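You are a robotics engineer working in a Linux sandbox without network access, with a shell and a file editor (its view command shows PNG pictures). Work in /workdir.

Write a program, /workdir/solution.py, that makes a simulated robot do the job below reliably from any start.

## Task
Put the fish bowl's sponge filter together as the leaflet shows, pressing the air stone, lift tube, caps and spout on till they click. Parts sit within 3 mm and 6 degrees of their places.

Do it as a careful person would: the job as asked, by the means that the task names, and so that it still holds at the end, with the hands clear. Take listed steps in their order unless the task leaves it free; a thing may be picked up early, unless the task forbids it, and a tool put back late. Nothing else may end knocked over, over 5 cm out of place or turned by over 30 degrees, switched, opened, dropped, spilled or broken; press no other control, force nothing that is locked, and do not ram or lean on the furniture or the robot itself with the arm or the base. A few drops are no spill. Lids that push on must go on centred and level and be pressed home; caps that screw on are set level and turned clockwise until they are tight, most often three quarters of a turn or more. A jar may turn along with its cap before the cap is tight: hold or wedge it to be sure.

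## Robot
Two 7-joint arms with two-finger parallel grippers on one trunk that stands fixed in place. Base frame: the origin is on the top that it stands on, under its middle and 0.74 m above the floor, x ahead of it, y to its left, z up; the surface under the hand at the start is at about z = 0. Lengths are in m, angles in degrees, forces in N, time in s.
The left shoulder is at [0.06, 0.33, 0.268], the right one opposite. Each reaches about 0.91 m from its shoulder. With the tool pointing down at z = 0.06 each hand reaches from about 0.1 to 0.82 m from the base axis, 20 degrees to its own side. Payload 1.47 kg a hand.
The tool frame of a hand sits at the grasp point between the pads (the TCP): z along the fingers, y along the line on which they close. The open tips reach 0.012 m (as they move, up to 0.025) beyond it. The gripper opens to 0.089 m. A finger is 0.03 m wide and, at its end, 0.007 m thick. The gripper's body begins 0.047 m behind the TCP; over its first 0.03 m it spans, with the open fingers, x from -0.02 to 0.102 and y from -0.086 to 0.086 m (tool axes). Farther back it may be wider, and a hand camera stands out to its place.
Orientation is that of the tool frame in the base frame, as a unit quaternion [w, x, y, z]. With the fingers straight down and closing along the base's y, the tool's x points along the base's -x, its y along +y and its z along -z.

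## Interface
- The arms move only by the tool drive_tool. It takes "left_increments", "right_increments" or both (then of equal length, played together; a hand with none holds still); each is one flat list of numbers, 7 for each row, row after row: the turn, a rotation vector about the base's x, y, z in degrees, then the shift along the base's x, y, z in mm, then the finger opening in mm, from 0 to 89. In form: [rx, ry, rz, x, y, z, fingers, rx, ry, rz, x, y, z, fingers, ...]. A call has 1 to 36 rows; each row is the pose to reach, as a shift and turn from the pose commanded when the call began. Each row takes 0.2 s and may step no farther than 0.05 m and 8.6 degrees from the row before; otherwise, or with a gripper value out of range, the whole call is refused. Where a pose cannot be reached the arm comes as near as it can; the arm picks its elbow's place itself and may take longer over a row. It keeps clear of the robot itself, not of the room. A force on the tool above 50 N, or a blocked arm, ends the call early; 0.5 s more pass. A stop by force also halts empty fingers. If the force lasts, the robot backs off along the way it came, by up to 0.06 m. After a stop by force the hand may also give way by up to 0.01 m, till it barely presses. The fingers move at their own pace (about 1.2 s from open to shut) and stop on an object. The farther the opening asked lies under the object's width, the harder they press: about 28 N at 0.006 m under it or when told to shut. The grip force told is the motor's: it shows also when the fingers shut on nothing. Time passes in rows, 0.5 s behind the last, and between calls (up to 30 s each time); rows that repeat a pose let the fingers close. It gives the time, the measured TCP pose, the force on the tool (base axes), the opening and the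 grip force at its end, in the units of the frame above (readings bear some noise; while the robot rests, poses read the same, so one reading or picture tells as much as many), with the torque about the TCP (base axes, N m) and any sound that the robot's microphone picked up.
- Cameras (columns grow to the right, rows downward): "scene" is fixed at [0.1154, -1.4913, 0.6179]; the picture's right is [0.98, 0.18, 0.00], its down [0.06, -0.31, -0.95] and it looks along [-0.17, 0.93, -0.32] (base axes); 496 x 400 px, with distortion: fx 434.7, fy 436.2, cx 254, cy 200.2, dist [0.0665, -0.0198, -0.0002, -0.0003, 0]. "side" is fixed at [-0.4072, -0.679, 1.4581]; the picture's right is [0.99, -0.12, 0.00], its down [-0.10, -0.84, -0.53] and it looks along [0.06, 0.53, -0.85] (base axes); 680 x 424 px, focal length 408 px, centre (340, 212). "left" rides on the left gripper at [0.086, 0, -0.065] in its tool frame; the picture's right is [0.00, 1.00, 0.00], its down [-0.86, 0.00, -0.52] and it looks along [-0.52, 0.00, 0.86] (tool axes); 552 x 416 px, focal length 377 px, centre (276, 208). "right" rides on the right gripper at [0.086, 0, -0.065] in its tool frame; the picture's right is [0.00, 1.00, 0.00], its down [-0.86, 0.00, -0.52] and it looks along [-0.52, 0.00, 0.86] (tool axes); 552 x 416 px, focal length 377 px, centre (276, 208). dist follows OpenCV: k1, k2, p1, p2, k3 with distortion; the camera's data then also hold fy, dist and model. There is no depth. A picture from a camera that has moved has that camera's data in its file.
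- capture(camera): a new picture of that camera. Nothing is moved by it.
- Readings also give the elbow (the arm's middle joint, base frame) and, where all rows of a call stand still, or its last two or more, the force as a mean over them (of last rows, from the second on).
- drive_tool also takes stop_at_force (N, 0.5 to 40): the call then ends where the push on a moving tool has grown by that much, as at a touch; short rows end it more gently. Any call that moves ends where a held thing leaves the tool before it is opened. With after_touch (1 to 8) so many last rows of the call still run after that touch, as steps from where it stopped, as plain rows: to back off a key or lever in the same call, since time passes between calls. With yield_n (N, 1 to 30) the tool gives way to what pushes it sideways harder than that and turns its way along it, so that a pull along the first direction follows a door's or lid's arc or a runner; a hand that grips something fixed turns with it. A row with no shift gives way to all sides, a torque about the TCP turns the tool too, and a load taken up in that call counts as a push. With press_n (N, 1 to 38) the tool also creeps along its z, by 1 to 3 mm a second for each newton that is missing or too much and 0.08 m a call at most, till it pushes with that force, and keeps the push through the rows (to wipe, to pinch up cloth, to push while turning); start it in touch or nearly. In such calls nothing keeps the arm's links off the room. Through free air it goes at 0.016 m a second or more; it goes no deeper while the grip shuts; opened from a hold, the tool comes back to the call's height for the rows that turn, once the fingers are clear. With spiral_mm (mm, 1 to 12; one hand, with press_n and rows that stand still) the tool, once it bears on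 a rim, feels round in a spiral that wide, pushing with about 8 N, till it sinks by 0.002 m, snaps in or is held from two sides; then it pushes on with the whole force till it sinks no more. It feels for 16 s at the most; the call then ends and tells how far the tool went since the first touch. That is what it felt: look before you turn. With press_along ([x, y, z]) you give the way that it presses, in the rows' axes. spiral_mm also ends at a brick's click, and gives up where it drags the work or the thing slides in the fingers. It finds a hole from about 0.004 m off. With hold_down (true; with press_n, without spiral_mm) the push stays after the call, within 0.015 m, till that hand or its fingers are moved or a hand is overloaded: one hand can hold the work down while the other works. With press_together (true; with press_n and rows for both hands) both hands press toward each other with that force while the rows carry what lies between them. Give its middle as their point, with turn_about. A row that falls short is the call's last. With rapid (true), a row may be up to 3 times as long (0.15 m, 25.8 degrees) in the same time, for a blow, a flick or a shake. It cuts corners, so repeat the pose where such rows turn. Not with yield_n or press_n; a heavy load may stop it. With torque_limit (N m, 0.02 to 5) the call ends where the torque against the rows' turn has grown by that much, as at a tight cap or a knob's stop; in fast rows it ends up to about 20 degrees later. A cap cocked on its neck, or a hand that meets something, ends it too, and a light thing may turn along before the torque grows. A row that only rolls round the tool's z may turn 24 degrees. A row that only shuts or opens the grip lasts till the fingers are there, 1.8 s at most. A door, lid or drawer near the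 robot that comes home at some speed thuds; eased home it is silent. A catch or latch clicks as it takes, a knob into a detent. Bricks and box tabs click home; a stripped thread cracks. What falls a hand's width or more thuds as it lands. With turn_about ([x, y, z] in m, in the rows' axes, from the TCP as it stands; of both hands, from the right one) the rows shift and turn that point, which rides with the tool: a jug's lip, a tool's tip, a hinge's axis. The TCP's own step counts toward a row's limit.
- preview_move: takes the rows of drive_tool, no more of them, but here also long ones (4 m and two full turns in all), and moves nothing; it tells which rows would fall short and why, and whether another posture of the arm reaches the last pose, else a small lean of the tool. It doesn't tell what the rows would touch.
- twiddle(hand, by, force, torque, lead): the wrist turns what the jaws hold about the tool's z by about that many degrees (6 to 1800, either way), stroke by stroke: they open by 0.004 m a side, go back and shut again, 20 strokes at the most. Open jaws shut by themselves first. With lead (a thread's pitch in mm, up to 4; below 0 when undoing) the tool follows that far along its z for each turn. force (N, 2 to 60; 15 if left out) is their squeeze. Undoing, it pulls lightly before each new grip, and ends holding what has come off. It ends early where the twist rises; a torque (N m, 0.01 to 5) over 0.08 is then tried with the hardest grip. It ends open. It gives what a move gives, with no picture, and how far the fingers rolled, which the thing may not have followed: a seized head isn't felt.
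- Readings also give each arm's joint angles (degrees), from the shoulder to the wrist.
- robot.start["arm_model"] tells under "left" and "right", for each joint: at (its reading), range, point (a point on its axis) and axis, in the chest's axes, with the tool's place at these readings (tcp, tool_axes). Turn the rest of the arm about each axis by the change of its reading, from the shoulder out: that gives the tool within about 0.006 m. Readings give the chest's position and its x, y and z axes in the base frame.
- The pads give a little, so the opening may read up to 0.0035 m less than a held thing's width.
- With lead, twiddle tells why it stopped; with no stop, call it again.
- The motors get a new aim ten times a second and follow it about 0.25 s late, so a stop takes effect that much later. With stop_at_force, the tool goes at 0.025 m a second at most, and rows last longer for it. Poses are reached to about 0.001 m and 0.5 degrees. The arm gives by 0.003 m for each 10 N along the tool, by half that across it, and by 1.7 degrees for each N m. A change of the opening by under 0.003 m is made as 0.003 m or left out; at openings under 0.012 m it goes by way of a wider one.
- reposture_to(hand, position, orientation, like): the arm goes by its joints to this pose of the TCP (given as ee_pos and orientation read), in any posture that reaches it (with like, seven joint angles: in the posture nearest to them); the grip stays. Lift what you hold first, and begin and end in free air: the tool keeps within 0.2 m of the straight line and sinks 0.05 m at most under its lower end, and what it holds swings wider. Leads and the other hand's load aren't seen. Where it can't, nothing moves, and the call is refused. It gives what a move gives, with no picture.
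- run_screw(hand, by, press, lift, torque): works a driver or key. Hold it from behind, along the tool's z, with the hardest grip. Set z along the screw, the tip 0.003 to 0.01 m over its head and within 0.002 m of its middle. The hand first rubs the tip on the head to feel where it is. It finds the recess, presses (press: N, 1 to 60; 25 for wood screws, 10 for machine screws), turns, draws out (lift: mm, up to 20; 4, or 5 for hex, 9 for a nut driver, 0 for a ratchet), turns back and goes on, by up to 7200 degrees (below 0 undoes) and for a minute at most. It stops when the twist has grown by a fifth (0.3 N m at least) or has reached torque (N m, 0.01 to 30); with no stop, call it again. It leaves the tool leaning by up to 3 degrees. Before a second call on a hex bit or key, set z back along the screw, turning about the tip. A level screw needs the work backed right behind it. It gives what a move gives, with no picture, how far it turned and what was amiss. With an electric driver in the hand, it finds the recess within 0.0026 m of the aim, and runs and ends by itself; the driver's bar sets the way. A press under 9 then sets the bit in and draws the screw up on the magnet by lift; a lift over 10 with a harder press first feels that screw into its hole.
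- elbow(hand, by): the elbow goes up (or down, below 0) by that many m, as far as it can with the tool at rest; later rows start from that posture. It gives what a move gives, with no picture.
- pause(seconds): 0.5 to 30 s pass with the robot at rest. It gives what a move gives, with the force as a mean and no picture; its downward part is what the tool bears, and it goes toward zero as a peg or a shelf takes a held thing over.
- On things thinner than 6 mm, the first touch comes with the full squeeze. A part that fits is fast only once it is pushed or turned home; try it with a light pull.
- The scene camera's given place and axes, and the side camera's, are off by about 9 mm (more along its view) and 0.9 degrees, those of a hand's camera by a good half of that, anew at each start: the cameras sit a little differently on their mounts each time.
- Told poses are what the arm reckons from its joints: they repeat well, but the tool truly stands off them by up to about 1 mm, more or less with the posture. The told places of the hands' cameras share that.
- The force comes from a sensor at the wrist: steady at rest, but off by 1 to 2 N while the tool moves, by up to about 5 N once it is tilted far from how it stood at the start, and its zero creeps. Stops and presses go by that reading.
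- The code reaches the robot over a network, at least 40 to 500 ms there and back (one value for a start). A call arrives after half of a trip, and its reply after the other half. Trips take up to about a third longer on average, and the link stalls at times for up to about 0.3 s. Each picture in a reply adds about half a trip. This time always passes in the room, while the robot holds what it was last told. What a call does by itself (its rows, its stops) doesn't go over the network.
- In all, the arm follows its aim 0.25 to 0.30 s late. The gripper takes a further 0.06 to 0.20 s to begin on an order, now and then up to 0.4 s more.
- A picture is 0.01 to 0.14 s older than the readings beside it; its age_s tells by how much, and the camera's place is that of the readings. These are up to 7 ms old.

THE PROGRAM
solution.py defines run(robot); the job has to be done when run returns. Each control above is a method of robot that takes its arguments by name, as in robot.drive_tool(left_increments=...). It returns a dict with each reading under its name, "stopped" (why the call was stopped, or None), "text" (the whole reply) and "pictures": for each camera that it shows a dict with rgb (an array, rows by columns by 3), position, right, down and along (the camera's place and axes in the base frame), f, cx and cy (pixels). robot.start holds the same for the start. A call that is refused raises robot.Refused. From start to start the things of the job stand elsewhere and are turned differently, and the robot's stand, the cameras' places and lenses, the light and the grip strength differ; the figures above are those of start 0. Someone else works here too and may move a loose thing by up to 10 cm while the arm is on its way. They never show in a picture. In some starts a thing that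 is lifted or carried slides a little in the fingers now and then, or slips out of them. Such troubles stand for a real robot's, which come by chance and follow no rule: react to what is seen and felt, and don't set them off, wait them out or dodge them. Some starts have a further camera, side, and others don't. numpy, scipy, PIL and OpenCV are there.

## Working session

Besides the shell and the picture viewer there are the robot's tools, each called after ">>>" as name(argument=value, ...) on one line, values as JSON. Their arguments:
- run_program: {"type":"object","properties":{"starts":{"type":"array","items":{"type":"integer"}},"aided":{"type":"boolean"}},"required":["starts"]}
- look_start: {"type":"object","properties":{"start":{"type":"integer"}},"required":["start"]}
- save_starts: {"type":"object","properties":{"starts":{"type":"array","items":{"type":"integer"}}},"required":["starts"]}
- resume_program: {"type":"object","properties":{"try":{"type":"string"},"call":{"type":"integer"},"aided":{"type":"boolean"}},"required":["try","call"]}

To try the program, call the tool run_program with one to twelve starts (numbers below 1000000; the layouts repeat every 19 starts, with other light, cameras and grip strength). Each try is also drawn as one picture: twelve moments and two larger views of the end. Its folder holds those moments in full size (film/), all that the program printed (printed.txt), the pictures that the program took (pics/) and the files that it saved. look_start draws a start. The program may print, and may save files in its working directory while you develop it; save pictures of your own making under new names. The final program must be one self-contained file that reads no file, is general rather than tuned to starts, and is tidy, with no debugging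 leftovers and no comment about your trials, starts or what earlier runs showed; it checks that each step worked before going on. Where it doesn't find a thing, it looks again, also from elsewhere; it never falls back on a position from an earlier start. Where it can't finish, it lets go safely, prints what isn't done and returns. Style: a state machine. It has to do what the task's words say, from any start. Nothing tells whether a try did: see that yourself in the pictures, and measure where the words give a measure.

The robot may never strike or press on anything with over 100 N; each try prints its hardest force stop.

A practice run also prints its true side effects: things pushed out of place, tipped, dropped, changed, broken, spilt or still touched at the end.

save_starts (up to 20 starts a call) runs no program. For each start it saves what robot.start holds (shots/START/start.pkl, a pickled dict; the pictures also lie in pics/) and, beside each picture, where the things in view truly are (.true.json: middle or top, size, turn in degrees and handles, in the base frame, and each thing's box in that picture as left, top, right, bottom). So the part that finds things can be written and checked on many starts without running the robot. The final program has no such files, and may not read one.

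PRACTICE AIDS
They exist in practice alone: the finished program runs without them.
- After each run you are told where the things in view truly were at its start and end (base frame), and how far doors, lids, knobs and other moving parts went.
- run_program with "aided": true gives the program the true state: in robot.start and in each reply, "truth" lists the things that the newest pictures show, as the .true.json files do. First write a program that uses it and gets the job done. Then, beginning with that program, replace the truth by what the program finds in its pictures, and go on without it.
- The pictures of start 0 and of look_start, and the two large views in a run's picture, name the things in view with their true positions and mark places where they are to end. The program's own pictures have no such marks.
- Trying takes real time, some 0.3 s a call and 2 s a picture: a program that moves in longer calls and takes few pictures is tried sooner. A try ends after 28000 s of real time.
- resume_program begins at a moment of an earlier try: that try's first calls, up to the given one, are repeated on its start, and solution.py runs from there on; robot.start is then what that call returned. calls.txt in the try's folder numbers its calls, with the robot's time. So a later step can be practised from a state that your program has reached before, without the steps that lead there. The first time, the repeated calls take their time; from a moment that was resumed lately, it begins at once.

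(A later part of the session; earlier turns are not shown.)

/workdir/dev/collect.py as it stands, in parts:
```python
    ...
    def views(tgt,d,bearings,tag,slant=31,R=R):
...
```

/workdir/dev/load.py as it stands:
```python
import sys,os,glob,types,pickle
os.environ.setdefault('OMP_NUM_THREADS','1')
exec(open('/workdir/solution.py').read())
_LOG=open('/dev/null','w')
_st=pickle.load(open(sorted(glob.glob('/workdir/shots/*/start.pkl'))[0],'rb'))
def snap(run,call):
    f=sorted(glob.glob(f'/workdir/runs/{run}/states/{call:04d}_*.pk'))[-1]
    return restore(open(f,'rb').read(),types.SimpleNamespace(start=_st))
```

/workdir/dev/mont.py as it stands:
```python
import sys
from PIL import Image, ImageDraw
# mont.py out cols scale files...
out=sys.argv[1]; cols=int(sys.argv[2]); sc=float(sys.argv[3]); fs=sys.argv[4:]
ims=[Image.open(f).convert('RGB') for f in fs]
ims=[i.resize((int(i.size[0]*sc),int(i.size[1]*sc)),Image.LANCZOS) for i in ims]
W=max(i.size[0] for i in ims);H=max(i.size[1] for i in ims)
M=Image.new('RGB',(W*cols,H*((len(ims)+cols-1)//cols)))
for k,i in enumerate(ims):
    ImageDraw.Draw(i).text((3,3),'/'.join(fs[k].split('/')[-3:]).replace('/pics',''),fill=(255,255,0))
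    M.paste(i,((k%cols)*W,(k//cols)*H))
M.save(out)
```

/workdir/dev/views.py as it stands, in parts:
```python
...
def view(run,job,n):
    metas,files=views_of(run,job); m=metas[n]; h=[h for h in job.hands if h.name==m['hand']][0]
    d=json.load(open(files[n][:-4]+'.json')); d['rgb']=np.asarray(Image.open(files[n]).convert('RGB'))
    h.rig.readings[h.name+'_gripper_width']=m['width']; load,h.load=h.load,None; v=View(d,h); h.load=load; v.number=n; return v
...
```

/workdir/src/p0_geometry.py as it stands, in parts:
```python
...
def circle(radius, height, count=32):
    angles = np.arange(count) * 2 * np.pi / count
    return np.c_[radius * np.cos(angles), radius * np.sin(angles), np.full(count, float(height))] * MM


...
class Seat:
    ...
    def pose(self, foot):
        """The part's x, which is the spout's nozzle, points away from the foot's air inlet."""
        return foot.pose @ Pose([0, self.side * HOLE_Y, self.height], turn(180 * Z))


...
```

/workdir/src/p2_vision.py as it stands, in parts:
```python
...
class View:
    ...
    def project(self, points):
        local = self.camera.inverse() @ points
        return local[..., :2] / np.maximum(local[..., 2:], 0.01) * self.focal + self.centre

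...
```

>>> run_program(starts=[19,20,22,24], aided=true)

```text
start 19: the program ran to its end; ended at 659 s after 431 calls; force stops 0; side effects: none; picture: runs/031_start19/film.png
truly, at the start (base frame, m): strainer tube middle [0.365, 0.13, 0.055], turned -90.0 degrees; coarse filter sponge middle [0.265, 0.26, 0.025], turned -8.0 degrees; fine filter sponge middle [0.434, -0.253, 0.016], turned -29.0 degrees; strainer tube middle [0.305, 0.13, 0.055], turned -90.0 degrees; coarse filter sponge middle [0.19, 0.21, 0.022], turned -113.0 degrees; fine filter sponge middle [0.182, 0.002, 0.02], turned 103.0 degrees; lift tube middle [0.365, -0.08, 0.058], turned -90.0 degrees; filter spout middle [0.169, -0.091, 0.011], turned -115.0 degrees; strainer cap middle [0.328, 0.297, 0.016], turned 123.0 degrees; strainer cap middle [0.248, -0.149, 0.016], turned -167.0 degrees; filter leaflet middle [0.549, 0.078, 0.133], turned -88.0 degrees; filter foot middle [0.336, 0.025, 0.028], turned -90.0 degrees; beige work board middle [0.31, 0.025, 0.014], turned -90.0 degrees; candle cup middle [0.39, 0.345, 0.026], turned -90.0 degrees; candle cup middle [0.31, 0.345, 0.026], turned -90.0 degrees; candle cup middle [0.23, 0.345, 0.026], turned -90.0 degrees
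truly, at the end (base frame, m): strainer tube middle [0.33, 0.061, 0.061], turned 179.0 degrees; coarse filter sponge middle [0.265, 0.26, 0.025], turned -9.0 degrees; fine filter sponge middle [0.434, -0.253, 0.016], turned -29.0 degrees; strainer tube middle [0.311, -0.144, 0.018], turned -147.0 degrees; coarse filter sponge middle [0.191, 0.212, 0.022], turned -110.0 degrees; fine filter sponge middle [0.182, 0.002, 0.02], turned 105.0 degrees; air stone middle [0.33, 0.027, 0.052], turned -122.0 degrees; lift tube middle [0.33, 0.027, 0.082], turned 45.0 degrees; filter spout middle [0.169, -0.091, 0.011], turned -115.0 degrees; strainer cap middle [0.328, 0.298, 0.016], turned 123.0 degrees; strainer cap middle [0.248, -0.149, 0.016], turned -167.0 degrees; filter foot middle [0.336, 0.027, 0.028], turned -90.0 degrees; beige work board middle [0.31, 0.025, 0.014], turned -90.0 degrees; filter leaflet middle [0.549, 0.078, 0.133], turned -88.0 degrees; candle cup middle [0.31, 0.345, 0.026], turned -90.0 degrees; candle cup middle [0.39, 0.345, 0.026], turned -90.0 degrees
air stone fitted
align: the left arm was stopped on its way
align: the lift tube is no longer between the fingers
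check: the lift tube is not in its place
lift tube fitted
align: the right arm was stopped on its way
align: the strainer tube is no longer between the fingers
check: the strainer tube is not in its place
inspect: the strainer tube is not where it was seen
strainer tube fitted

start 20: the program ran to its end; ended at 769 s after 445 calls; force stops 0; side effects: none; picture: runs/031_start20/film.png
truly, at the start (base frame, m): strainer tube middle [0.415, 0.08, 0.055], turned -90.0 degrees; coarse filter sponge middle [0.342, 0.195, 0.025], turned 54.0 degrees; fine filter sponge middle [0.447, -0.189, 0.025], turned -9.0 degrees; strainer tube middle [0.355, 0.08, 0.055], turned -90.0 degrees; coarse filter sponge middle [0.264, 0.207, 0.025], turned -128.0 degrees; fine filter sponge middle [0.239, -0.265, 0.021], turned 76.0 degrees; lift tube middle [0.415, -0.13, 0.058], turned -90.0 degrees; filter spout middle [0.278, 0.1, 0.023], turned 58.0 degrees; strainer cap middle [0.267, -0.049, 0.016], turned -71.0 degrees; strainer cap middle [0.311, 0.047, 0.016], turned 78.0 degrees; candle cup middle [0.36, 0.295, 0.026], turned -90.0 degrees; candle cup middle [0.44, 0.295, 0.026], turned -90.0 degrees; filter foot middle [0.386, -0.025, 0.028], turned -90.0 degrees; candle cup middle [0.28, 0.295, 0.026], turned -90.0 degrees; beige work board middle [0.36, -0.025, 0.014], turned -90.0 degrees; filter leaflet middle [0.598, 0.008, 0.133], turned -89.0 degrees
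truly, at the end (base frame, m): strainer tube middle [0.415, 0.08, 0.055], turned -90.0 degrees; coarse filter sponge middle [0.342, 0.195, 0.025], turned 54.0 degrees; fine filter sponge middle [0.447, -0.189, 0.025], turned -9.0 degrees; strainer tube middle [0.43, 0.051, 0.018], turned 80.0 degrees; coarse filter sponge middle [0.264, 0.207, 0.025], turned -128.0 degrees; fine filter sponge middle [0.239, -0.265, 0.021], turned 76.0 degrees; air stone middle [0.38, -0.025, 0.052], turned -154.0 degrees; lift tube middle [0.38, -0.025, 0.082], turned 46.0 degrees; filter spout middle [0.278, 0.1, 0.023], turned 58.0 degrees; strainer cap middle [0.267, -0.049, 0.016], turned -71.0 degrees; strainer cap middle [0.311, 0.047, 0.016], turned 78.0 degrees; crystal ball middle [0.28, 0.78, 0.028], turned -90.0 degrees; crystal ball middle [0.36, 0.78, 0.028], turned -90.0 degrees; crystal ball middle [0.44, 0.78, 0.028], turned -90.0 degrees
air stone fitted
align: the left arm was stopped on its way
align: the lift tube is no longer between the fingers
check: the lift tube is not in its place
lift tube fitted
align: the right arm was stopped on its way
align: the strainer tube is no longer between the fingers
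check: the strainer tube is not in its place
inspect: the strainer tube is not where it was seen
inspect: the strainer tube is not where it was seen
inspect: the strainer tube is not where it was seen
inspect: the strainer tube is not where it was seen
inspect: the strainer tube is not where it was seen
inspect: the strainer tube is not where it was seen
inspect: the strainer tube is not where it was seen
not done: strainer tube, strainer tube, coarse sponge, coarse sponge, fine sponge, fine sponge, cap, cap, spout

start 22: the program ran to its end; ended at 646 s after 399 calls; force stops 1, the hardest at 50 N; side effects: none; picture: runs/031_start22/film.png
truly, at the start (base frame, m): strainer tube middle [0.315, 0.08, 0.055], turned -90.0 degrees; coarse filter sponge middle [0.356, 0.241, 0.025], turned -101.0 degrees; fine filter sponge middle [0.309, -0.307, 0.02], turned 136.0 degrees; strainer tube middle [0.255, 0.08, 0.055], turned -90.0 degrees; coarse filter sponge middle [0.197, 0.184, 0.025], turned -101.0 degrees; fine filter sponge middle [0.13, -0.056, 0.02], turned -142.0 degrees; air stone middle [0.264, -0.234, 0.014], turned 9.0 degrees; lift tube middle [0.315, -0.13, 0.058], turned -90.0 degrees; filter spout middle [0.24, -0.131, 0.023], turned -111.0 degrees; strainer cap middle [0.13, 0.018, 0.007], turned -55.0 degrees; strainer cap middle [0.18, -0.163, 0.016], turned -167.0 degrees; filter leaflet middle [0.5, -0.072, 0.133], turned -88.0 degrees; filter foot middle [0.286, -0.025, 0.028], turned -90.0 degrees; beige work board middle [0.26, -0.025, 0.014], turned -90.0 degrees; candle cup middle [0.34, 0.295, 0.026], turned -90.0 degrees; candle cup middle [0.26, 0.295, 0.026], turned -90.0 degrees
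truly, at the end (base frame, m): strainer tube middle [0.279, 0.008, 0.061], turned -152.0 degrees; coarse filter sponge middle [0.356, 0.241, 0.025], turned -101.0 degrees; fine filter sponge middle [0.309, -0.308, 0.02], turned 136.0 degrees; strainer tube middle [0.255, 0.08, 0.055], turned -90.0 degrees; coarse filter sponge middle [0.197, 0.184, 0.025], turned -101.0 degrees; fine filter sponge middle [0.127, -0.056, 0.02], turned -140.0 degrees; air stone middle [0.28, -0.026, 0.052], turned -155.0 degrees; lift tube middle [0.28, -0.026, 0.082], turned 92.0 degrees; filter spout middle [0.24, -0.131, 0.023], turned -111.0 degrees; strainer cap middle [0.13, 0.018, 0.007], turned -55.0 degrees; strainer cap middle [0.18, -0.163, 0.016], turned -167.0 degrees; filter foot middle [0.286, -0.026, 0.028], turned -89.0 degrees; beige work board middle [0.26, -0.025, 0.014], turned -90.0 degrees; filter leaflet middle [0.5, -0.072, 0.133], turned -88.0 degrees; crystal ball middle [0.18, 0.78, 0.028], turned -90.0 degrees; candle cup middle [0.26, 0.295, 0.026], turned -90.0 degrees
air stone fitted
align: the left arm was stopped on its way
align: the lift tube is no longer between the fingers
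check: the lift tube is not in its place
lift tube fitted
align: the right arm was stopped on its way
thread: the strainer tube does not go on
thread: the strainer tube does not go on
recover: the strainer tube is no longer between the fingers
strainer tube fitted

start 24: the program ran to its end; ended at 579 s after 356 calls; force stops 0; side effects: none; picture: runs/031_start24/film.png
truly, at the start (base frame, m): strainer tube middle [0.365, 0.13, 0.055], turned -90.0 degrees; coarse filter sponge middle [0.369, 0.198, 0.025], turned 91.0 degrees; fine filter sponge middle [0.418, -0.254, 0.02], turned 49.0 degrees; strainer tube middle [0.305, 0.13, 0.055], turned -90.0 degrees; coarse filter sponge middle [0.246, 0.283, 0.025], turned -9.0 degrees; fine filter sponge middle [0.182, -0.092, 0.02], turned -132.0 degrees; air stone middle [0.301, -0.209, 0.014], turned -139.0 degrees; lift tube middle [0.365, -0.08, 0.058], turned -90.0 degrees; filter spout middle [0.242, -0.01, 0.023], turned 127.0 degrees; strainer cap middle [0.218, 0.142, 0.016], turned -179.0 degrees; strainer cap middle [0.4, 0.297, 0.012], turned 63.0 degrees; filter foot middle [0.336, 0.025, 0.028], turned -90.0 degrees; filter leaflet middle [0.552, 0.01, 0.133], turned -91.0 degrees; beige work board middle [0.31, 0.025, 0.014], turned -90.0 degrees; candle cup middle [0.39, 0.345, 0.026], turned -90.0 degrees; candle cup middle [0.31, 0.345, 0.026], turned -90.0 degrees
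truly, at the end (base frame, m): strainer tube middle [0.331, 0.06, 0.061], turned 180.0 degrees; coarse filter sponge middle [0.369, 0.198, 0.025], turned 91.0 degrees; fine filter sponge middle [0.418, -0.254, 0.02], turned 49.0 degrees; strainer tube middle [0.302, 0.071, 0.04], turned 3.0 degrees; coarse filter sponge middle [0.246, 0.283, 0.025], turned -9.0 degrees; fine filter sponge middle [0.182, -0.092, 0.02], turned -133.0 degrees; air stone middle [0.331, 0.026, 0.052], turned -166.0 degrees; lift tube middle [0.331, 0.026, 0.082], turned 24.0 degrees; filter spout middle [0.242, -0.01, 0.023], turned 127.0 degrees; strainer cap middle [0.218, 0.142, 0.016], turned -179.0 degrees; strainer cap middle [0.4, 0.297, 0.011], turned 64.0 degrees; filter foot middle [0.337, 0.026, 0.028], turned -90.0 degrees; beige work board middle [0.31, 0.025, 0.014], turned -90.0 degrees; filter leaflet middle [0.552, 0.01, 0.133], turned -91.0 degrees; candle cup middle [0.31, 0.345, 0.026], turned -90.0 degrees; candle cup middle [0.39, 0.345, 0.026], turned -90.0 degrees
air stone fitted
align: the left arm was stopped on its way
align: the lift tube is no longer between the fingers
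check: the lift tube is not in its place
lift tube fitted
align: the right arm was stopped on its way
align: the strainer tube is no longer between the fingers
check: the strainer tube is not in its place
inspect: the strainer tube is not where it was seen
inspect: the strainer tube is not where it was seen
strainer tube fitted
```

```bash
cd /workdir && for s in 19 20 22 24; do echo "== $s"; grep -v '^ *$' runs/031_start$s/log.txt | awk '/PRACTICE DROP/{n++} n==1' | grep -v "^    fit\|overlap\|      #" | grep -v "^CHOOSE\|^SURVEY\|loose\|repost" | awk '/strainer tube$/{exit} {print}' | cut -c1-150; done
```

```text
== 19
      PRACTICE DROP at [338.0, 1.0, 176.0]
  TROUBLE the left arm was stopped on its way
    target [330.8, 26.8, 33.1] held mid [338.7, 1.0, 132.9]
    truth [([365.0, -80.0, 58.0], 0, -90.0)]
RECOVER  [t 202 call 118 pic 21 left] lift tube
ALIGN  [t 202 call 120 pic 23 left] lift tube
  TROUBLE the lift tube is no longer between the fingers
    truth [([239.0, 73.0, 18.0], 90, -62.0)]
RECOVER  [t 205 call 123 pic 24 left] lift tube
CHECK  [t 207 call 124 pic 24 left] lift tube
  TROUBLE the lift tube is not in its place
    truth [([239.0, 73.0, 18.0], 90, -62.0)]
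RECOVER  [t 214 call 131 pic 27 left] lift tube
SORT_OUT  [t 232 call 143 pic 30 right] lift tube
INSPECT  [t 232 call 143 pic 30 right] lift tube
    locate lift tube [237.4, 73.4, 17.6] tilt 90 worth 0.78
    truth [([239.0, 73.0, 18.0], 90, -62.0)]
PLAN  [t 243 call 149 pic 32 right] lift tube
    plan right rest[0.33, -0.17]90 cost 7.1 g0.5 w18+14 lean 18/10 yaw -150/120 fall 0 held [33.5, -0.0, 27.4] cpu 4.5
PICK  [t 243 call 149 pic 32 right] lift tube
SET_DOWN  [t 274 call 163 pic 33 right] lift tube
    truth [([306.0, -132.0, 79.0], 90, -150.0)]
INSPECT  [t 291 call 172 pic 34 right] lift tube
    locate lift tube [303.6, -131.1, 17.2] tilt 89 worth 0.73
    truth [([304.0, -132.0, 18.0], 90, -150.0)]
PLAN  [t 302 call 179 pic 36 right] lift tube
    plan right SEAT cost 4.7 g1.2 w18+14 lean 50/40 yaw -60/120 fall 0 held [17.9, -0.0, 49.0] cpu 0.3
PICK  [t 302 call 179 pic 36 right] lift tube
ALIGN  [t 320 call 189 pic 37 right] lift tube
    target [329.7, 27.2, 32.6] held mid [329.5, 25.2, 135.3]
    truth [([329.0, 26.0, 135.0], 180, 51.0)]
THREAD  [t 328 call 193 pic 38 right] lift tube
PRESS  [t 336 call 198 pic 38 right] lift tube
CHECK  [t 360 call 218 pic 38 right] lift tube
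    truth [([330.0, 26.0, 82.0], 180, 45.0)]
PUSH  [t 360 call 219 pic 39 right] lift tube
CHECK  [t 402 call 250 pic 39 right] lift tube
    truth [([330.0, 27.0, 82.0], 180, 45.0)]
PUSH  [t 409 call 257 pic 42 right] lift tube
CHECK  [t 449 call 290 pic 42 right] lift tube
    truth [([330.0, 27.0, 82.0], 180, 45.0)]
== 20
      PRACTICE DROP at [404.0, -100.0, 167.0]
  TROUBLE the left arm was stopped on its way
    target [380.8, -24.1, 32.1] held mid [403.7, -100.1, 122.9]
    truth [([415.0, -130.0, 58.0], 0, -90.0)]
RECOVER  [t 347 call 189 pic 28 left] lift tube
ALIGN  [t 347 call 191 pic 30 left] lift tube
  TROUBLE the lift tube is no longer between the fingers
    truth [([406.0, -104.0, 58.0], 0, -45.0)]
RECOVER  [t 353 call 194 pic 31 left] lift tube
CHECK  [t 356 call 195 pic 31 left] lift tube
  TROUBLE the lift tube is not in its place
    truth [([406.0, -104.0, 58.0], 0, -45.0)]
RECOVER  [t 364 call 202 pic 34 left] lift tube
SORT_OUT  [t 390 call 217 pic 37 right] lift tube
INSPECT  [t 390 call 217 pic 37 right] lift tube
    locate lift tube [406.7, -102.9, 54.7] tilt 1 worth 0.76
    truth [([406.0, -104.0, 58.0], 0, -45.0)]
PLAN  [t 402 call 223 pic 39 right] lift tube
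    plan right SEAT cost 0.0 g0.0 w18+14 lean 0/0 yaw 90/-180 fall 0 held [-0.0, 0.0, 44.0] cpu 0.1
PICK  [t 402 call 223 pic 39 right] lift tube
ALIGN  [t 430 call 237 pic 40 right] lift tube
    target [381.4, -23.0, 31.8] held mid [379.2, -25.3, 133.7]
    truth [([379.0, -25.0, 134.0], 1, 45.0)]
THREAD  [t 436 call 240 pic 41 right] lift tube
PRESS  [t 476 call 266 pic 41 right] lift tube
CHECK  [t 502 call 282 pic 41 right] lift tube
    truth [([380.0, -25.0, 82.0], 0, 46.0)]
== 22
      PRACTICE DROP at [309.0, -104.0, 164.0]
  TROUBLE the left arm was stopped on its way
    target [282.8, -24.2, 32.5] held mid [309.2, -104.7, 120.1]
    truth [([315.0, -130.0, 58.0], 0, -90.0)]
RECOVER  [t 270 call 159 pic 27 left] lift tube
ALIGN  [t 270 call 161 pic 29 left] lift tube
  TROUBLE the lift tube is no longer between the fingers
    truth [([307.0, -111.0, 58.0], 0, -53.0)]
RECOVER  [t 279 call 165 pic 30 left] lift tube
CHECK  [t 281 call 166 pic 30 left] lift tube
  TROUBLE the lift tube is not in its place
    truth [([307.0, -111.0, 58.0], 0, -53.0)]
RECOVER  [t 293 call 174 pic 33 left] lift tube
SORT_OUT  [t 313 call 186 pic 36 right] lift tube
INSPECT  [t 313 call 186 pic 36 right] lift tube
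    locate lift tube [308.4, -110.4, 57.5] tilt 0 worth 0.74
    truth [([307.0, -111.0, 58.0], 0, -53.0)]
PLAN  [t 326 call 193 pic 38 right] lift tube
    plan right SEAT cost 0.4 g0.0 w18+14 lean 10/10 yaw 165/-45 fall 0 held [5.9, -0.0, 43.4] cpu 0.5
PICK  [t 326 call 193 pic 38 right] lift tube
ALIGN  [t 346 call 202 pic 39 right] lift tube
    target [282.1, -25.0, 31.4] held mid [282.1, -25.5, 137.2]
    truth [([281.0, -25.0, 137.0], 1, 97.0)]
THREAD  [t 353 call 205 pic 40 right] lift tube
PRESS  [t 358 call 207 pic 40 right] lift tube
CHECK  [t 398 call 226 pic 40 right] lift tube
    truth [([280.0, -25.0, 82.0], 0, 91.0)]
== 24
      PRACTICE DROP at [356.0, -58.0, 166.0]
  TROUBLE the left arm was stopped on its way
    target [332.4, 27.3, 32.3] held mid [356.5, -56.8, 121.9]
    truth [([365.0, -80.0, 58.0], 0, -90.0)]
RECOVER  [t 257 call 142 pic 27 left] lift tube
ALIGN  [t 257 call 144 pic 29 left] lift tube
  TROUBLE the lift tube is no longer between the fingers
    truth [([362.0, -63.0, 58.0], 0, -65.0)]
RECOVER  [t 263 call 147 pic 30 left] lift tube
CHECK  [t 266 call 148 pic 30 left] lift tube
  TROUBLE the lift tube is not in its place
    truth [([362.0, -63.0, 58.0], 0, -65.0)]
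RECOVER  [t 273 call 155 pic 33 left] lift tube
SORT_OUT  [t 296 call 170 pic 36 right] lift tube
INSPECT  [t 296 call 170 pic 36 right] lift tube
    locate lift tube [363.8, -63.6, 57.0] tilt 0 worth 0.78
    truth [([362.0, -63.0, 58.0], 0, -65.0)]
PLAN  [t 308 call 176 pic 38 right] lift tube
    plan right SEAT cost 0.0 g0.0 w18+14 lean 0/0 yaw 90/-180 fall 0 held [0.0, -0.0, 44.0] cpu 0.1
PICK  [t 308 call 176 pic 38 right] lift tube
ALIGN  [t 328 call 185 pic 39 right] lift tube
    target [332.3, 25.5, 32.6] held mid [329.3, 25.7, 136.3]
    truth [([330.0, 25.0, 136.0], 1, 26.0)]
THREAD  [t 333 call 188 pic 40 right] lift tube
PRESS  [t 340 call 192 pic 40 right] lift tube
CHECK  [t 359 call 206 pic 40 right] lift tube
    truth [([331.0, 26.0, 82.0], 0, 24.0)]
```

```bash
cd /workdir && cat > /tmp/c1.py <<'E'
__name__='x'; exec(open('/workdir/dev/views.py').read())
run='031_start19'; job=snap(run,149); 
ims=[]
for n,call in ((30,149),(31,149),(32,149),(34,179),(35,179),(36,179)):
    job=snap(run,call); v=view(run,job,n); c=v.project(job.part.middle).round().astype(int)
    im=np.clip(v.image*v.hand.tint*1.2,0,255).astype(np.uint8)[...,::-1]; im=cv2.copyMakeBorder(im,150,150,150,150,0)[c[1]+20:c[1]+280,c[0]+20:c[0]+280].copy()
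    p=v.project(job.part.pose.p)-c+130; im=cv2.resize(im,None,fx=2,fy=2,interpolation=cv2.INTER_CUBIC); cv2.circle(im,(int(2*p[0]),int(2*p[1])),2,(0,0,255),-1); ims.append(im)
cv2.imwrite('/tmp/m.png',np.vstack([np.hstack(ims[:3]),np.hstack(ims[3:])]))
E
OMP_NUM_THREADS=1 python3 /tmp/c1.py
```

```text
(no output)
```

View /tmp/m.png

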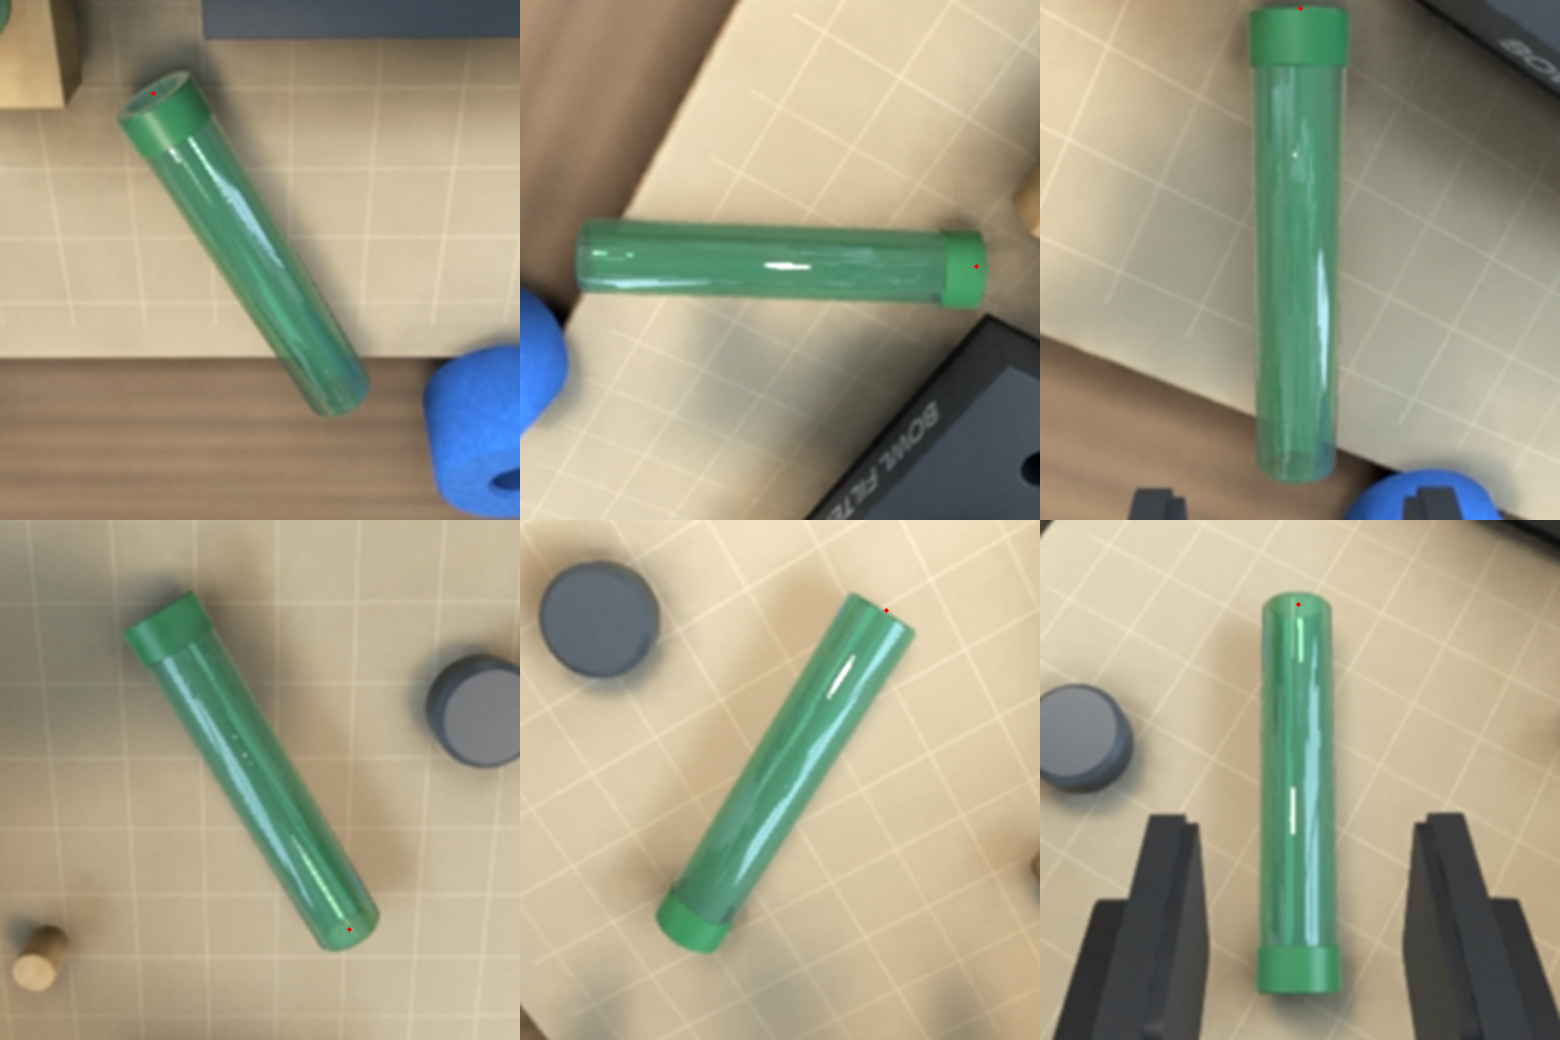

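```bash
cd /workdir && for s in 19 20 22 24; do echo "== $s"; grep -v '^ *$' runs/031_start$s/log.txt | awk '/PRACTICE DROP/{n++} n==2' | grep -v "^    fit [fb]\|      #" | grep -v "^CHOOSE\|^SURVEY\|repost\|^SORT\|^RECOV" | cut -c1-130 | head -38; done
```

```text
== 19
      PRACTICE DROP at [330.0, 62.0, 161.0]
  TROUBLE the right arm was stopped on its way
    target [329.4, 60.9, 13.7] held mid [329.8, 60.9, 120.2]
    truth [([365.0, 130.0, 55.0], 0, -90.0), ([305.0, 130.0, 55.0], 0, -90.0)]
    fit strainer tube 1 v [48] sup 0.46 d [-2.2, -0.4, 0.2] r [-0.1, -0.4, -0.0]
    fit strainer tube 1 v [48] sup 0.46 d [-4.5, -0.2, -0.1] r [-0.3, -1.4, -0.0]
    fit strainer tube 1 v [48] sup 0.63 d [-6.4, -0.0, 9.0] r [-0.7, -7.8, -0.1]
    fit strainer tube 1 v [48] sup 0.43 d [1.2, -0.3, 1.1] r [0.1, 1.5, 0.0]
    fit strainer tube 1 v [48] sup 0.38 d [-6.3, -0.1, 5.9] r [-0.6, -3.4, 0.2]
    fit strainer tube 1 v [48] sup 0.55 d [-2.7, -0.3, 6.1] r [-0.3, 3.7, -0.2]
    fit strainer tube 1 v [48] sup 0.22 d [-2.6, -0.1, 2.6] r [-0.2, 6.3, 0.2]
ALIGN  [t 487 call 320 pic 50 right] strainer tube
    fit strainer tube 1 v [50] sup 0.19 d [-1.0, 0.5, -0.0] r [-0.1, -0.0, -0.0]
    fit strainer tube 1 v [50] sup 0.36 d [-4.4, 0.7, -0.1] r [-0.3, 0.5, -0.1]
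    fit strainer tube 1 v [50] sup 0.29 d [-1.1, 0.5, -4.4] r [-0.2, -0.3, -0.0]
    fit strainer tube 1 v [50] sup 0.50 d [-0.8, 0.0, -2.3] r [0.1, -0.1, 0.1]
    fit strainer tube 1 v [50] sup 0.25 d [-1.4, -0.4, 3.4] r [-0.0, 1.5, 0.0]
    fit strainer tube 1 v [50] sup 0.29 d [0.0, -0.1, 0.2] r [-0.1, -0.6, -0.1]
    fit strainer tube 1 v [50] sup 0.26 d [-2.3, -0.2, -0.1] r [-0.3, 2.8, 0.2]
      overlap strainer tube 0.00
  TROUBLE the strainer tube is no longer between the fingers
    truth [([365.0, 130.0, 55.0], 0, -90.0), ([278.0, 78.0, 32.0], 112, -54.0)]
CHECK  [t 492 call 324 pic 51 right] strainer tube
    fit strainer tube 1 v [51] sup 0.24 d [0.1, -0.4, 3.7] r [-1.6, -1.3, 0.0]
      overlap strainer tube 0.00
    fit strainer tube 1 v [51] sup 0.27 d [-0.1, -0.3, 2.4] r [0.3, -1.1, 0.0]
      overlap strainer tube 0.00
    fit strainer tube 1 v [51] sup 0.25 d [-0.2, -0.1, -1.7] r [0.5, -0.9, -0.0]
      overlap strainer tube 0.00
    fit strainer tube 1 v [52, 53] sup 0.18 d [0.2, 0.5, -0.8] r [0.7, 5.1, 0.0]
      overlap strainer tube 0.01
    fit strainer tube 1 v [52, 53] sup 0.18 d [0.9, 0.3, 0.6] r [-1.4, 3.9, -0.0]
      overlap strainer tube 0.00
    fit strainer tube 1 v [52, 53] sup 0.28 d [1.5, 0.5, 1.7] r [-1.1, 3.2, 0.0]
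      overlap strainer tube 0.00
  TROUBLE the strainer tube is not in its place
    truth [([365.0, 130.0, 55.0], 0, -90.0), ([278.0, 78.0, 32.0], 112, -54.0)]
    loose [('strain', [0.37, 0.13]), ('coarse', [0.27, 0.26]), ('coarse', [0.19, 0.21]), ('fine s', [0.44, -0.25]), ('fine s', [0.
== 20
      PRACTICE DROP at [378.0, 21.0, 166.0]
  TROUBLE the right arm was stopped on its way
    target [381.8, 11.3, 13.9] held mid [378.3, 20.6, 126.0]
    truth [([415.0, 80.0, 55.0], 0, -90.0), ([355.0, 80.0, 55.0], 0, -90.0)]
    fit strainer tube 1 v [45] sup 0.25 d [0.2, -0.6, -0.2] r [0.2, -0.5, -0.0]
    fit strainer tube 1 v [45] sup 0.29 d [1.3, -1.8, -0.2] r [-0.8, -1.0, -0.0]
    fit strainer tube 1 v [45] sup 0.35 d [1.6, -1.5, -1.8] r [-0.3, -16.2, -0.1]
    fit strainer tube 1 v [45] sup 0.35 d [7.4, -0.2, -8.4] r [-0.4, -7.9, -0.2]
    fit strainer tube 1 v [45] sup 0.24 d [5.2, -0.9, -3.2] r [-1.0, -6.1, 0.2]
    fit strainer tube 1 v [45] sup 0.44 d [1.4, -0.5, -2.5] r [-0.8, -2.0, -0.9]
    fit strainer tube 1 v [45] sup 0.34 d [3.8, -0.3, -1.4] r [-0.4, -3.1, 0.3]
ALIGN  [t 535 call 303 pic 47 right] strainer tube
    fit strainer tube 1 v [47] sup 0.42 d [-1.0, 0.6, 0.1] r [-0.5, -1.0, 0.0]
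    fit strainer tube 1 v [47] sup 0.44 d [-1.3, 0.5, 0.1] r [-0.6, -1.5, 0.0]
    fit strainer tube 1 v [47] sup 0.38 d [-1.8, 0.5, 4.2] r [0.0, 12.4, 0.0]
    fit strainer tube 1 v [47] sup 0.53 d [3.0, -0.2, 0.2] r [0.1, 6.8, 0.0]
    fit strainer tube 1 v [47] sup 0.30 d [-4.7, 0.5, 1.9] r [-0.6, 8.6, 0.3]
    fit strainer tube 1 v [47] sup 0.29 d [-0.1, -0.1, -0.6] r [-0.1, 1.4, -0.1]
    fit strainer tube 1 v [47] sup 0.41 d [0.0, -0.1, -0.4] r [-0.4, -1.3, 0.4]
      overlap strainer tube 0.00
  TROUBLE the strainer tube is no longer between the fingers
    truth [([415.0, 80.0, 55.0], 0, -90.0), ([430.0, 51.0, 18.0], 92, 80.0)]
CHECK  [t 541 call 307 pic 48 right] strainer tube
    fit strainer tube 1 v [48] sup 0.31 d [0.2, -0.2, 0.9] r [-0.9, 0.7, -0.0]
      overlap strainer tube 0.00
    fit strainer tube 1 v [48] sup 0.35 d [0.2, -0.2, 0.6] r [0.1, 0.7, 0.0]
      overlap strainer tube 0.00
    fit strainer tube 1 v [48] sup 0.44 d [0.5, -0.2, 1.1] r [0.6, 0.3, 0.0]
      overlap strainer tube 0.00
    fit strainer tube 1 v [49, 50] sup 0.34 d [1.9, -0.2, 0.7] r [2.4, 1.5, 0.0]
      overlap strainer tube 0.00
    fit strainer tube 1 v [49, 50] sup 0.31 d [1.8, -0.4, 0.6] r [0.7, 1.6, 0.0]
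      overlap strainer tube 0.00
    fit strainer tube 1 v [49, 50] sup 0.38 d [1.9, -0.6, 1.2] r [1.5, 1.9, 0.0]
      overlap strainer tube 0.00
  TROUBLE the strainer tube is not in its place
    truth [([415.0, 80.0, 55.0], 0, -90.0), ([430.0, 51.0, 18.0], 92, 80.0)]
    loose [('coarse', [0.26, 0.21]), ('coarse', [0.34, 0.2]), ('fine s', [0.45, -0.19]), ('fine s', [0.24, -0.27]), ('strain', [0.
== 22
      PRACTICE DROP at [285.0, 6.0, 139.0]
  TROUBLE the right arm was stopped on its way
    target [284.6, 5.6, 8.7] held mid [285.0, 5.8, 99.1]
    truth [([315.0, 80.0, 55.0], 0, -90.0), ([255.0, 80.0, 55.0], 0, -90.0)]
    fit strainer tube 1 v [44] sup 0.34 d [0.1, -0.4, -0.1] r [-0.8, -0.2, -0.0]
    fit strainer tube 1 v [44] sup 0.41 d [1.8, -2.6, 0.1] r [-0.7, -0.2, 0.0]
    fit strainer tube 1 v [44] sup 0.44 d [7.3, -3.0, -6.5] r [-0.3, 12.9, 0.1]
    fit strainer tube 1 v [44] sup 0.30 d [1.1, -1.8, -1.7] r [-1.5, -0.1, -0.5]
    fit strainer tube 1 v [44] sup 0.38 d [4.2, -2.0, -1.5] r [-1.5, -0.3, 0.5]
    fit strainer tube 1 v [44] sup 0.40 d [3.2, -0.5, -1.1] r [-0.6, 0.1, -0.6]
    fit strainer tube 1 v [44] sup 0.28 d [2.8, -1.5, -0.6] r [-1.1, -2.4, 1.1]
ALIGN  [t 431 call 247 pic 46 right] strainer tube
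    fit strainer tube 1 v [46] sup 0.57 d [-0.7, -0.6, -0.2] r [0.4, 1.4, -0.0]
    fit strainer tube 1 v [46] sup 0.58 d [-0.7, -0.6, -0.2] r [0.5, 1.4, -0.0]
    fit strainer tube 1 v [46] sup 0.55 d [1.7, -0.4, -6.0] r [0.3, 20.0, -0.1]
      overlap strainer tube 0.49
    target [281.3, 9.2, 14.5] held mid [280.5, 7.3, 97.5]
    truth [([280.0, 9.0, 61.0], 0, -153.0), ([255.0, 80.0, 55.0], 0, -90.0)]
THREAD  [t 434 call 250 pic 47 right] strainer tube
  TROUBLE the strainer tube does not go on
    fit strainer tube 1 v [47] sup 0.38 d [0.8, -0.5, -0.1] r [0.5, 1.0, -0.0]
    fit strainer tube 1 v [47] sup 0.46 d [3.5, -0.3, -0.1] r [0.0, 1.7, -0.0]
    fit strainer tube 1 v [47] sup 0.54 d [0.5, -0.2, -6.0] r [-0.0, 10.9, -0.0]
    fit strainer tube 1 v [47] sup 0.48 d [-0.4, 0.1, -2.0] r [0.0, -1.8, 0.0]
    fit strainer tube 1 v [47] sup 0.32 d [-1.5, -0.0, -0.4] r [-0.2, 10.4, 0.1]
    fit strainer tube 1 v [47] sup 0.50 d [-0.6, 0.1, -0.8] r [0.2, -2.3, 0.1]
    fit strainer tube 1 v [47] sup 0.42 d [2.9, 1.0, -0.4] r [-0.4, 3.3, 0.5]
      overlap strainer tube 0.75
ALIGN  [t 547 call 323 pic 49 right] strainer tube
    fit strainer tube 1 v [49] sup 0.66 d [-0.9, -0.6, -0.0] r [-0.1, 1.1, 0.0]
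    fit strainer tube 1 v [49] sup 0.71 d [-2.4, -0.7, -0.0] r [0.0, 0.8, -0.0]
    fit strainer tube 1 v [49] sup 0.52 d [-0.2, -0.1, -5.7] r [-0.2, 19.4, 0.1]
      overlap strainer tube 0.46
    target [281.0, 9.0, 14.6] held mid [279.8, 6.3, 95.8]
    truth [([280.0, 8.0, 61.0], 0, -148.0), ([255.0, 80.0, 55.0], 0, -90.0)]
THREAD  [t 550 call 326 pic 50 right] strainer tube
  TROUBLE the strainer tube does not go on
    fit strainer tube 1 v [50] sup 0.36 d [-1.4, 0.1, -0.0] r [0.7, 0.4, -0.0]
== 24
      PRACTICE DROP at [315.0, 107.0, 154.0]
  TROUBLE the right arm was stopped on its way
    target [332.5, 59.7, 14.3] held mid [315.7, 106.6, 114.3]
    truth [([365.0, 130.0, 55.0], 0, -90.0), ([305.0, 130.0, 55.0], 0, -90.0)]
    fit strainer tube 1 v [44] sup 0.31 d [-0.7, -0.2, 0.0] r [0.4, -1.1, 0.0]
    fit strainer tube 1 v [44] sup 0.30 d [-2.6, -0.8, -0.1] r [-0.4, 0.9, 0.0]
    fit strainer tube 1 v [44] sup 0.26 d [-5.4, -0.6, -3.3] r [-0.3, -6.5, 0.0]
    fit strainer tube 1 v [44] sup 0.33 d [1.5, -0.0, -0.2] r [0.1, 0.4, 0.0]
    fit strainer tube 1 v [44] sup 0.38 d [-1.6, -0.3, 0.4] r [-0.7, 10.0, 0.4]
    fit strainer tube 1 v [44] sup 0.36 d [-2.8, 0.1, 1.2] r [0.1, -3.0, 0.1]
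    fit strainer tube 1 v [44] sup 0.37 d [-1.5, -0.2, 2.2] r [-0.7, -6.4, 0.5]
ALIGN  [t 386 call 225 pic 46 right] strainer tube
    fit strainer tube 1 v [46] sup 0.41 d [-0.8, -0.3, 0.1] r [0.1, -1.0, 0.0]
    fit strainer tube 1 v [46] sup 0.43 d [-1.2, -0.4, 0.1] r [-0.2, -1.6, -0.0]
    fit strainer tube 1 v [46] sup 0.62 d [-2.5, -0.5, 5.5] r [0.7, 14.3, -0.1]
    fit strainer tube 1 v [46] sup 0.55 d [0.9, 0.0, 0.1] r [-0.0, 4.0, -0.0]
    fit strainer tube 1 v [46] sup 0.34 d [-3.0, 0.4, 1.6] r [-0.0, 6.0, 0.0]
    fit strainer tube 1 v [46] sup 0.38 d [0.0, 0.0, 0.1] r [0.0, -0.3, 0.0]
    fit strainer tube 1 v [46] sup 0.42 d [-0.2, -0.5, -1.9] r [0.0, 9.6, -0.0]
      overlap strainer tube 0.00
  TROUBLE the strainer tube is no longer between the fingers
    truth [([365.0, 130.0, 55.0], 0, -90.0), ([302.0, 71.0, 40.0], 90, 3.0)]
CHECK  [t 393 call 229 pic 47 right] strainer tube
    fit strainer tube 1 v [47] sup 0.36 d [-0.2, -0.3, 1.5] r [-2.1, 2.2, -0.0]
      overlap strainer tube 0.00
    fit strainer tube 1 v [47] sup 0.33 d [0.3, -0.2, 0.2] r [-0.1, 1.0, 0.0]
      overlap strainer tube 0.00
    fit strainer tube 1 v [47] sup 0.49 d [0.6, -0.2, -0.2] r [0.2, 0.8, -0.0]
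      overlap strainer tube 0.00
    fit strainer tube 1 v [48, 49] sup 0.35 d [-0.9, 0.2, -1.0] r [-0.4, 1.8, -0.0]
      overlap strainer tube 0.01
    fit strainer tube 1 v [48, 49] sup 0.34 d [-0.3, -0.3, 1.2] r [0.9, 1.1, -0.0]
      overlap strainer tube 0.00
    fit strainer tube 1 v [48, 49] sup 0.36 d [0.3, -0.1, -1.5] r [1.1, 0.2, 0.0]
      overlap strainer tube 0.00
  TROUBLE the strainer tube is not in its place
    truth [([365.0, 130.0, 55.0], 0, -90.0), ([302.0, 71.0, 40.0], 90, 3.0)]
    loose [('strain', [0.37, 0.13]), ('strain', [0.3, 0.1]), ('coarse', [0.25, 0.28]), ('coarse', [0.37, 0.2]), ('fine s', [0.18, 
```

```bash
cd /workdir && for s in 19 20 24; do echo "== $s"; grep -v '^ *$' runs/031_start$s/log.txt | awk '/PRACTICE DROP/{n++} n==2' | grep  "^INSP\|locate\|loose\|plan \|truth" | sed "s/('[cfs][oipa][a-z ]*', \[[-0-9., ]*\]),*//g" | cut -c1-130 | awk '/loose/{p=1} p' | head -14; done
```

```text
== 19
    loose [('strain', [0.37, 0.13]),     ('strain', [0.27, 0.08]),   ]
INSPECT  [t 516 call 344 pic 57 right] strainer tube
    locate strainer tube [265.2, 80.2, 24.8] tilt 83 worth 0.47
    truth [([365.0, 130.0, 55.0], 0, -90.0), ([278.0, 78.0, 32.0], 112, -54.0)]
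    plan right rest[0.28, -0.09]90 cost 8.6 g0.1 w14+14 lean 17/10 yaw -17/-60 fall 0 held [-22.4, 0.0, 24.0] cpu 5.4
    truth [([365.0, 130.0, 55.0], 0, -90.0), ([312.0, -145.0, 86.0], 105, -116.0)]
INSPECT  [t 569 call 372 pic 61 right] strainer tube
    locate strainer tube [303.3, -129.1, 10.5] tilt 86 worth 0.39
    truth [([365.0, 130.0, 55.0], 0, -90.0), ([311.0, -144.0, 18.0], 92, -147.0)]
    loose [('strain', [0.37, 0.13]), ('strain', [0.32, -0.16]),       ]
INSPECT  [t 589 call 388 pic 66 right] strainer tube
    locate strainer tube [363.7, 130.9, 53.4] tilt 0 worth 0.83
    truth [([365.0, 130.0, 55.0], 0, -90.0), ([311.0, -144.0, 18.0], 92, -147.0)]
    plan right SEAT cost 0.4 g0.0 w14+14 lean 0/0 yaw 0/-90 fall 0 held [0.0, -0.0, 40.4] cpu 0.9
== 20
    loose [    ('strain', [0.43, 0.05]), ('strain', [0.42, 0.05]),   ]
INSPECT  [t 561 call 323 pic 54 right] strainer tube
    locate strainer tube [422.8, 54.8, 20.9] tilt 95 worth 0.12
    truth [([415.0, 80.0, 55.0], 0, -90.0), ([430.0, 51.0, 18.0], 92, 80.0)]
    loose [    ('strain', [0.43, 0.05]), ('strain', [0.45, 0.05]),   ]
INSPECT  [t 591 call 341 pic 59 right] strainer tube
    locate strainer tube [430.7, 52.1, 16.4] tilt 91 worth 0.18
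    truth [([415.0, 80.0, 55.0], 0, -90.0), ([430.0, 51.0, 18.0], 92, 80.0)]
    loose [    ('strain', [0.45, 0.05]), ('strain', [0.43, 0.05]),   ]
INSPECT  [t 620 call 359 pic 64 right] strainer tube
    locate strainer tube [431.2, 51.9, 16.9] tilt 91 worth 0.19
    truth [([415.0, 80.0, 55.0], 0, -90.0), ([430.0, 51.0, 18.0], 92, 80.0)]
    loose [    ('strain', [0.45, 0.05]), ('strain', [0.47, 0.05]),   ]
INSPECT  [t 650 call 377 pic 69 right] strainer tube
== 24
    loose [('strain', [0.37, 0.13]), ('strain', [0.3, 0.1]),       ]
INSPECT  [t 418 call 249 pic 53 right] strainer tube
    locate strainer tube [302.4, 95.4, 53.6] tilt 1 worth 0.30
    truth [([365.0, 130.0, 55.0], 0, -90.0), ([302.0, 71.0, 40.0], 90, 3.0)]
    loose [('strain', [0.37, 0.13]), ('strain', [0.3, 0.09]),       ]
INSPECT  [t 443 call 267 pic 58 right] strainer tube
    locate strainer tube [302.5, 90.0, 53.5] tilt 3 worth 0.34
    truth [([365.0, 130.0, 55.0], 0, -90.0), ([302.0, 71.0, 40.0], 90, 3.0)]
    loose [('strain', [0.37, 0.13]), ('strain', [0.25, -0.01]),       ]
INSPECT  [t 469 call 286 pic 63 right] strainer tube
    locate strainer tube [366.7, 130.0, 52.7] tilt 0 worth 0.84
    truth [([365.0, 130.0, 55.0], 0, -90.0), ([302.0, 71.0, 40.0], 90, 3.0)]
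    plan right SEAT cost 0.4 g0.0 w14+14 lean 0/0 yaw 0/-90 fall 0 held [0.0, -0.0, 40.4] cpu 1.0
    truth [([331.0, 61.0, 99.0], 1, -180.0), ([302.0, 71.0, 40.0], 90, 3.0)]
```

```bash
cd /workdir && python3 dev/mont.py /tmp/m.png 3 0.9 runs/031_start19/ov/057.jpg runs/031_start19/ov/058.jpg runs/031_start19/ov/061.jpg runs/031_start20/ov/059.jpg runs/031_start20/ov/060.jpg runs/031_start20/ov/057.jpg runs/031_start24/ov/053.jpg runs/031_start24/ov/054.jpg runs/031_start24/ov/051.jpg
```

```text
(no output)
```

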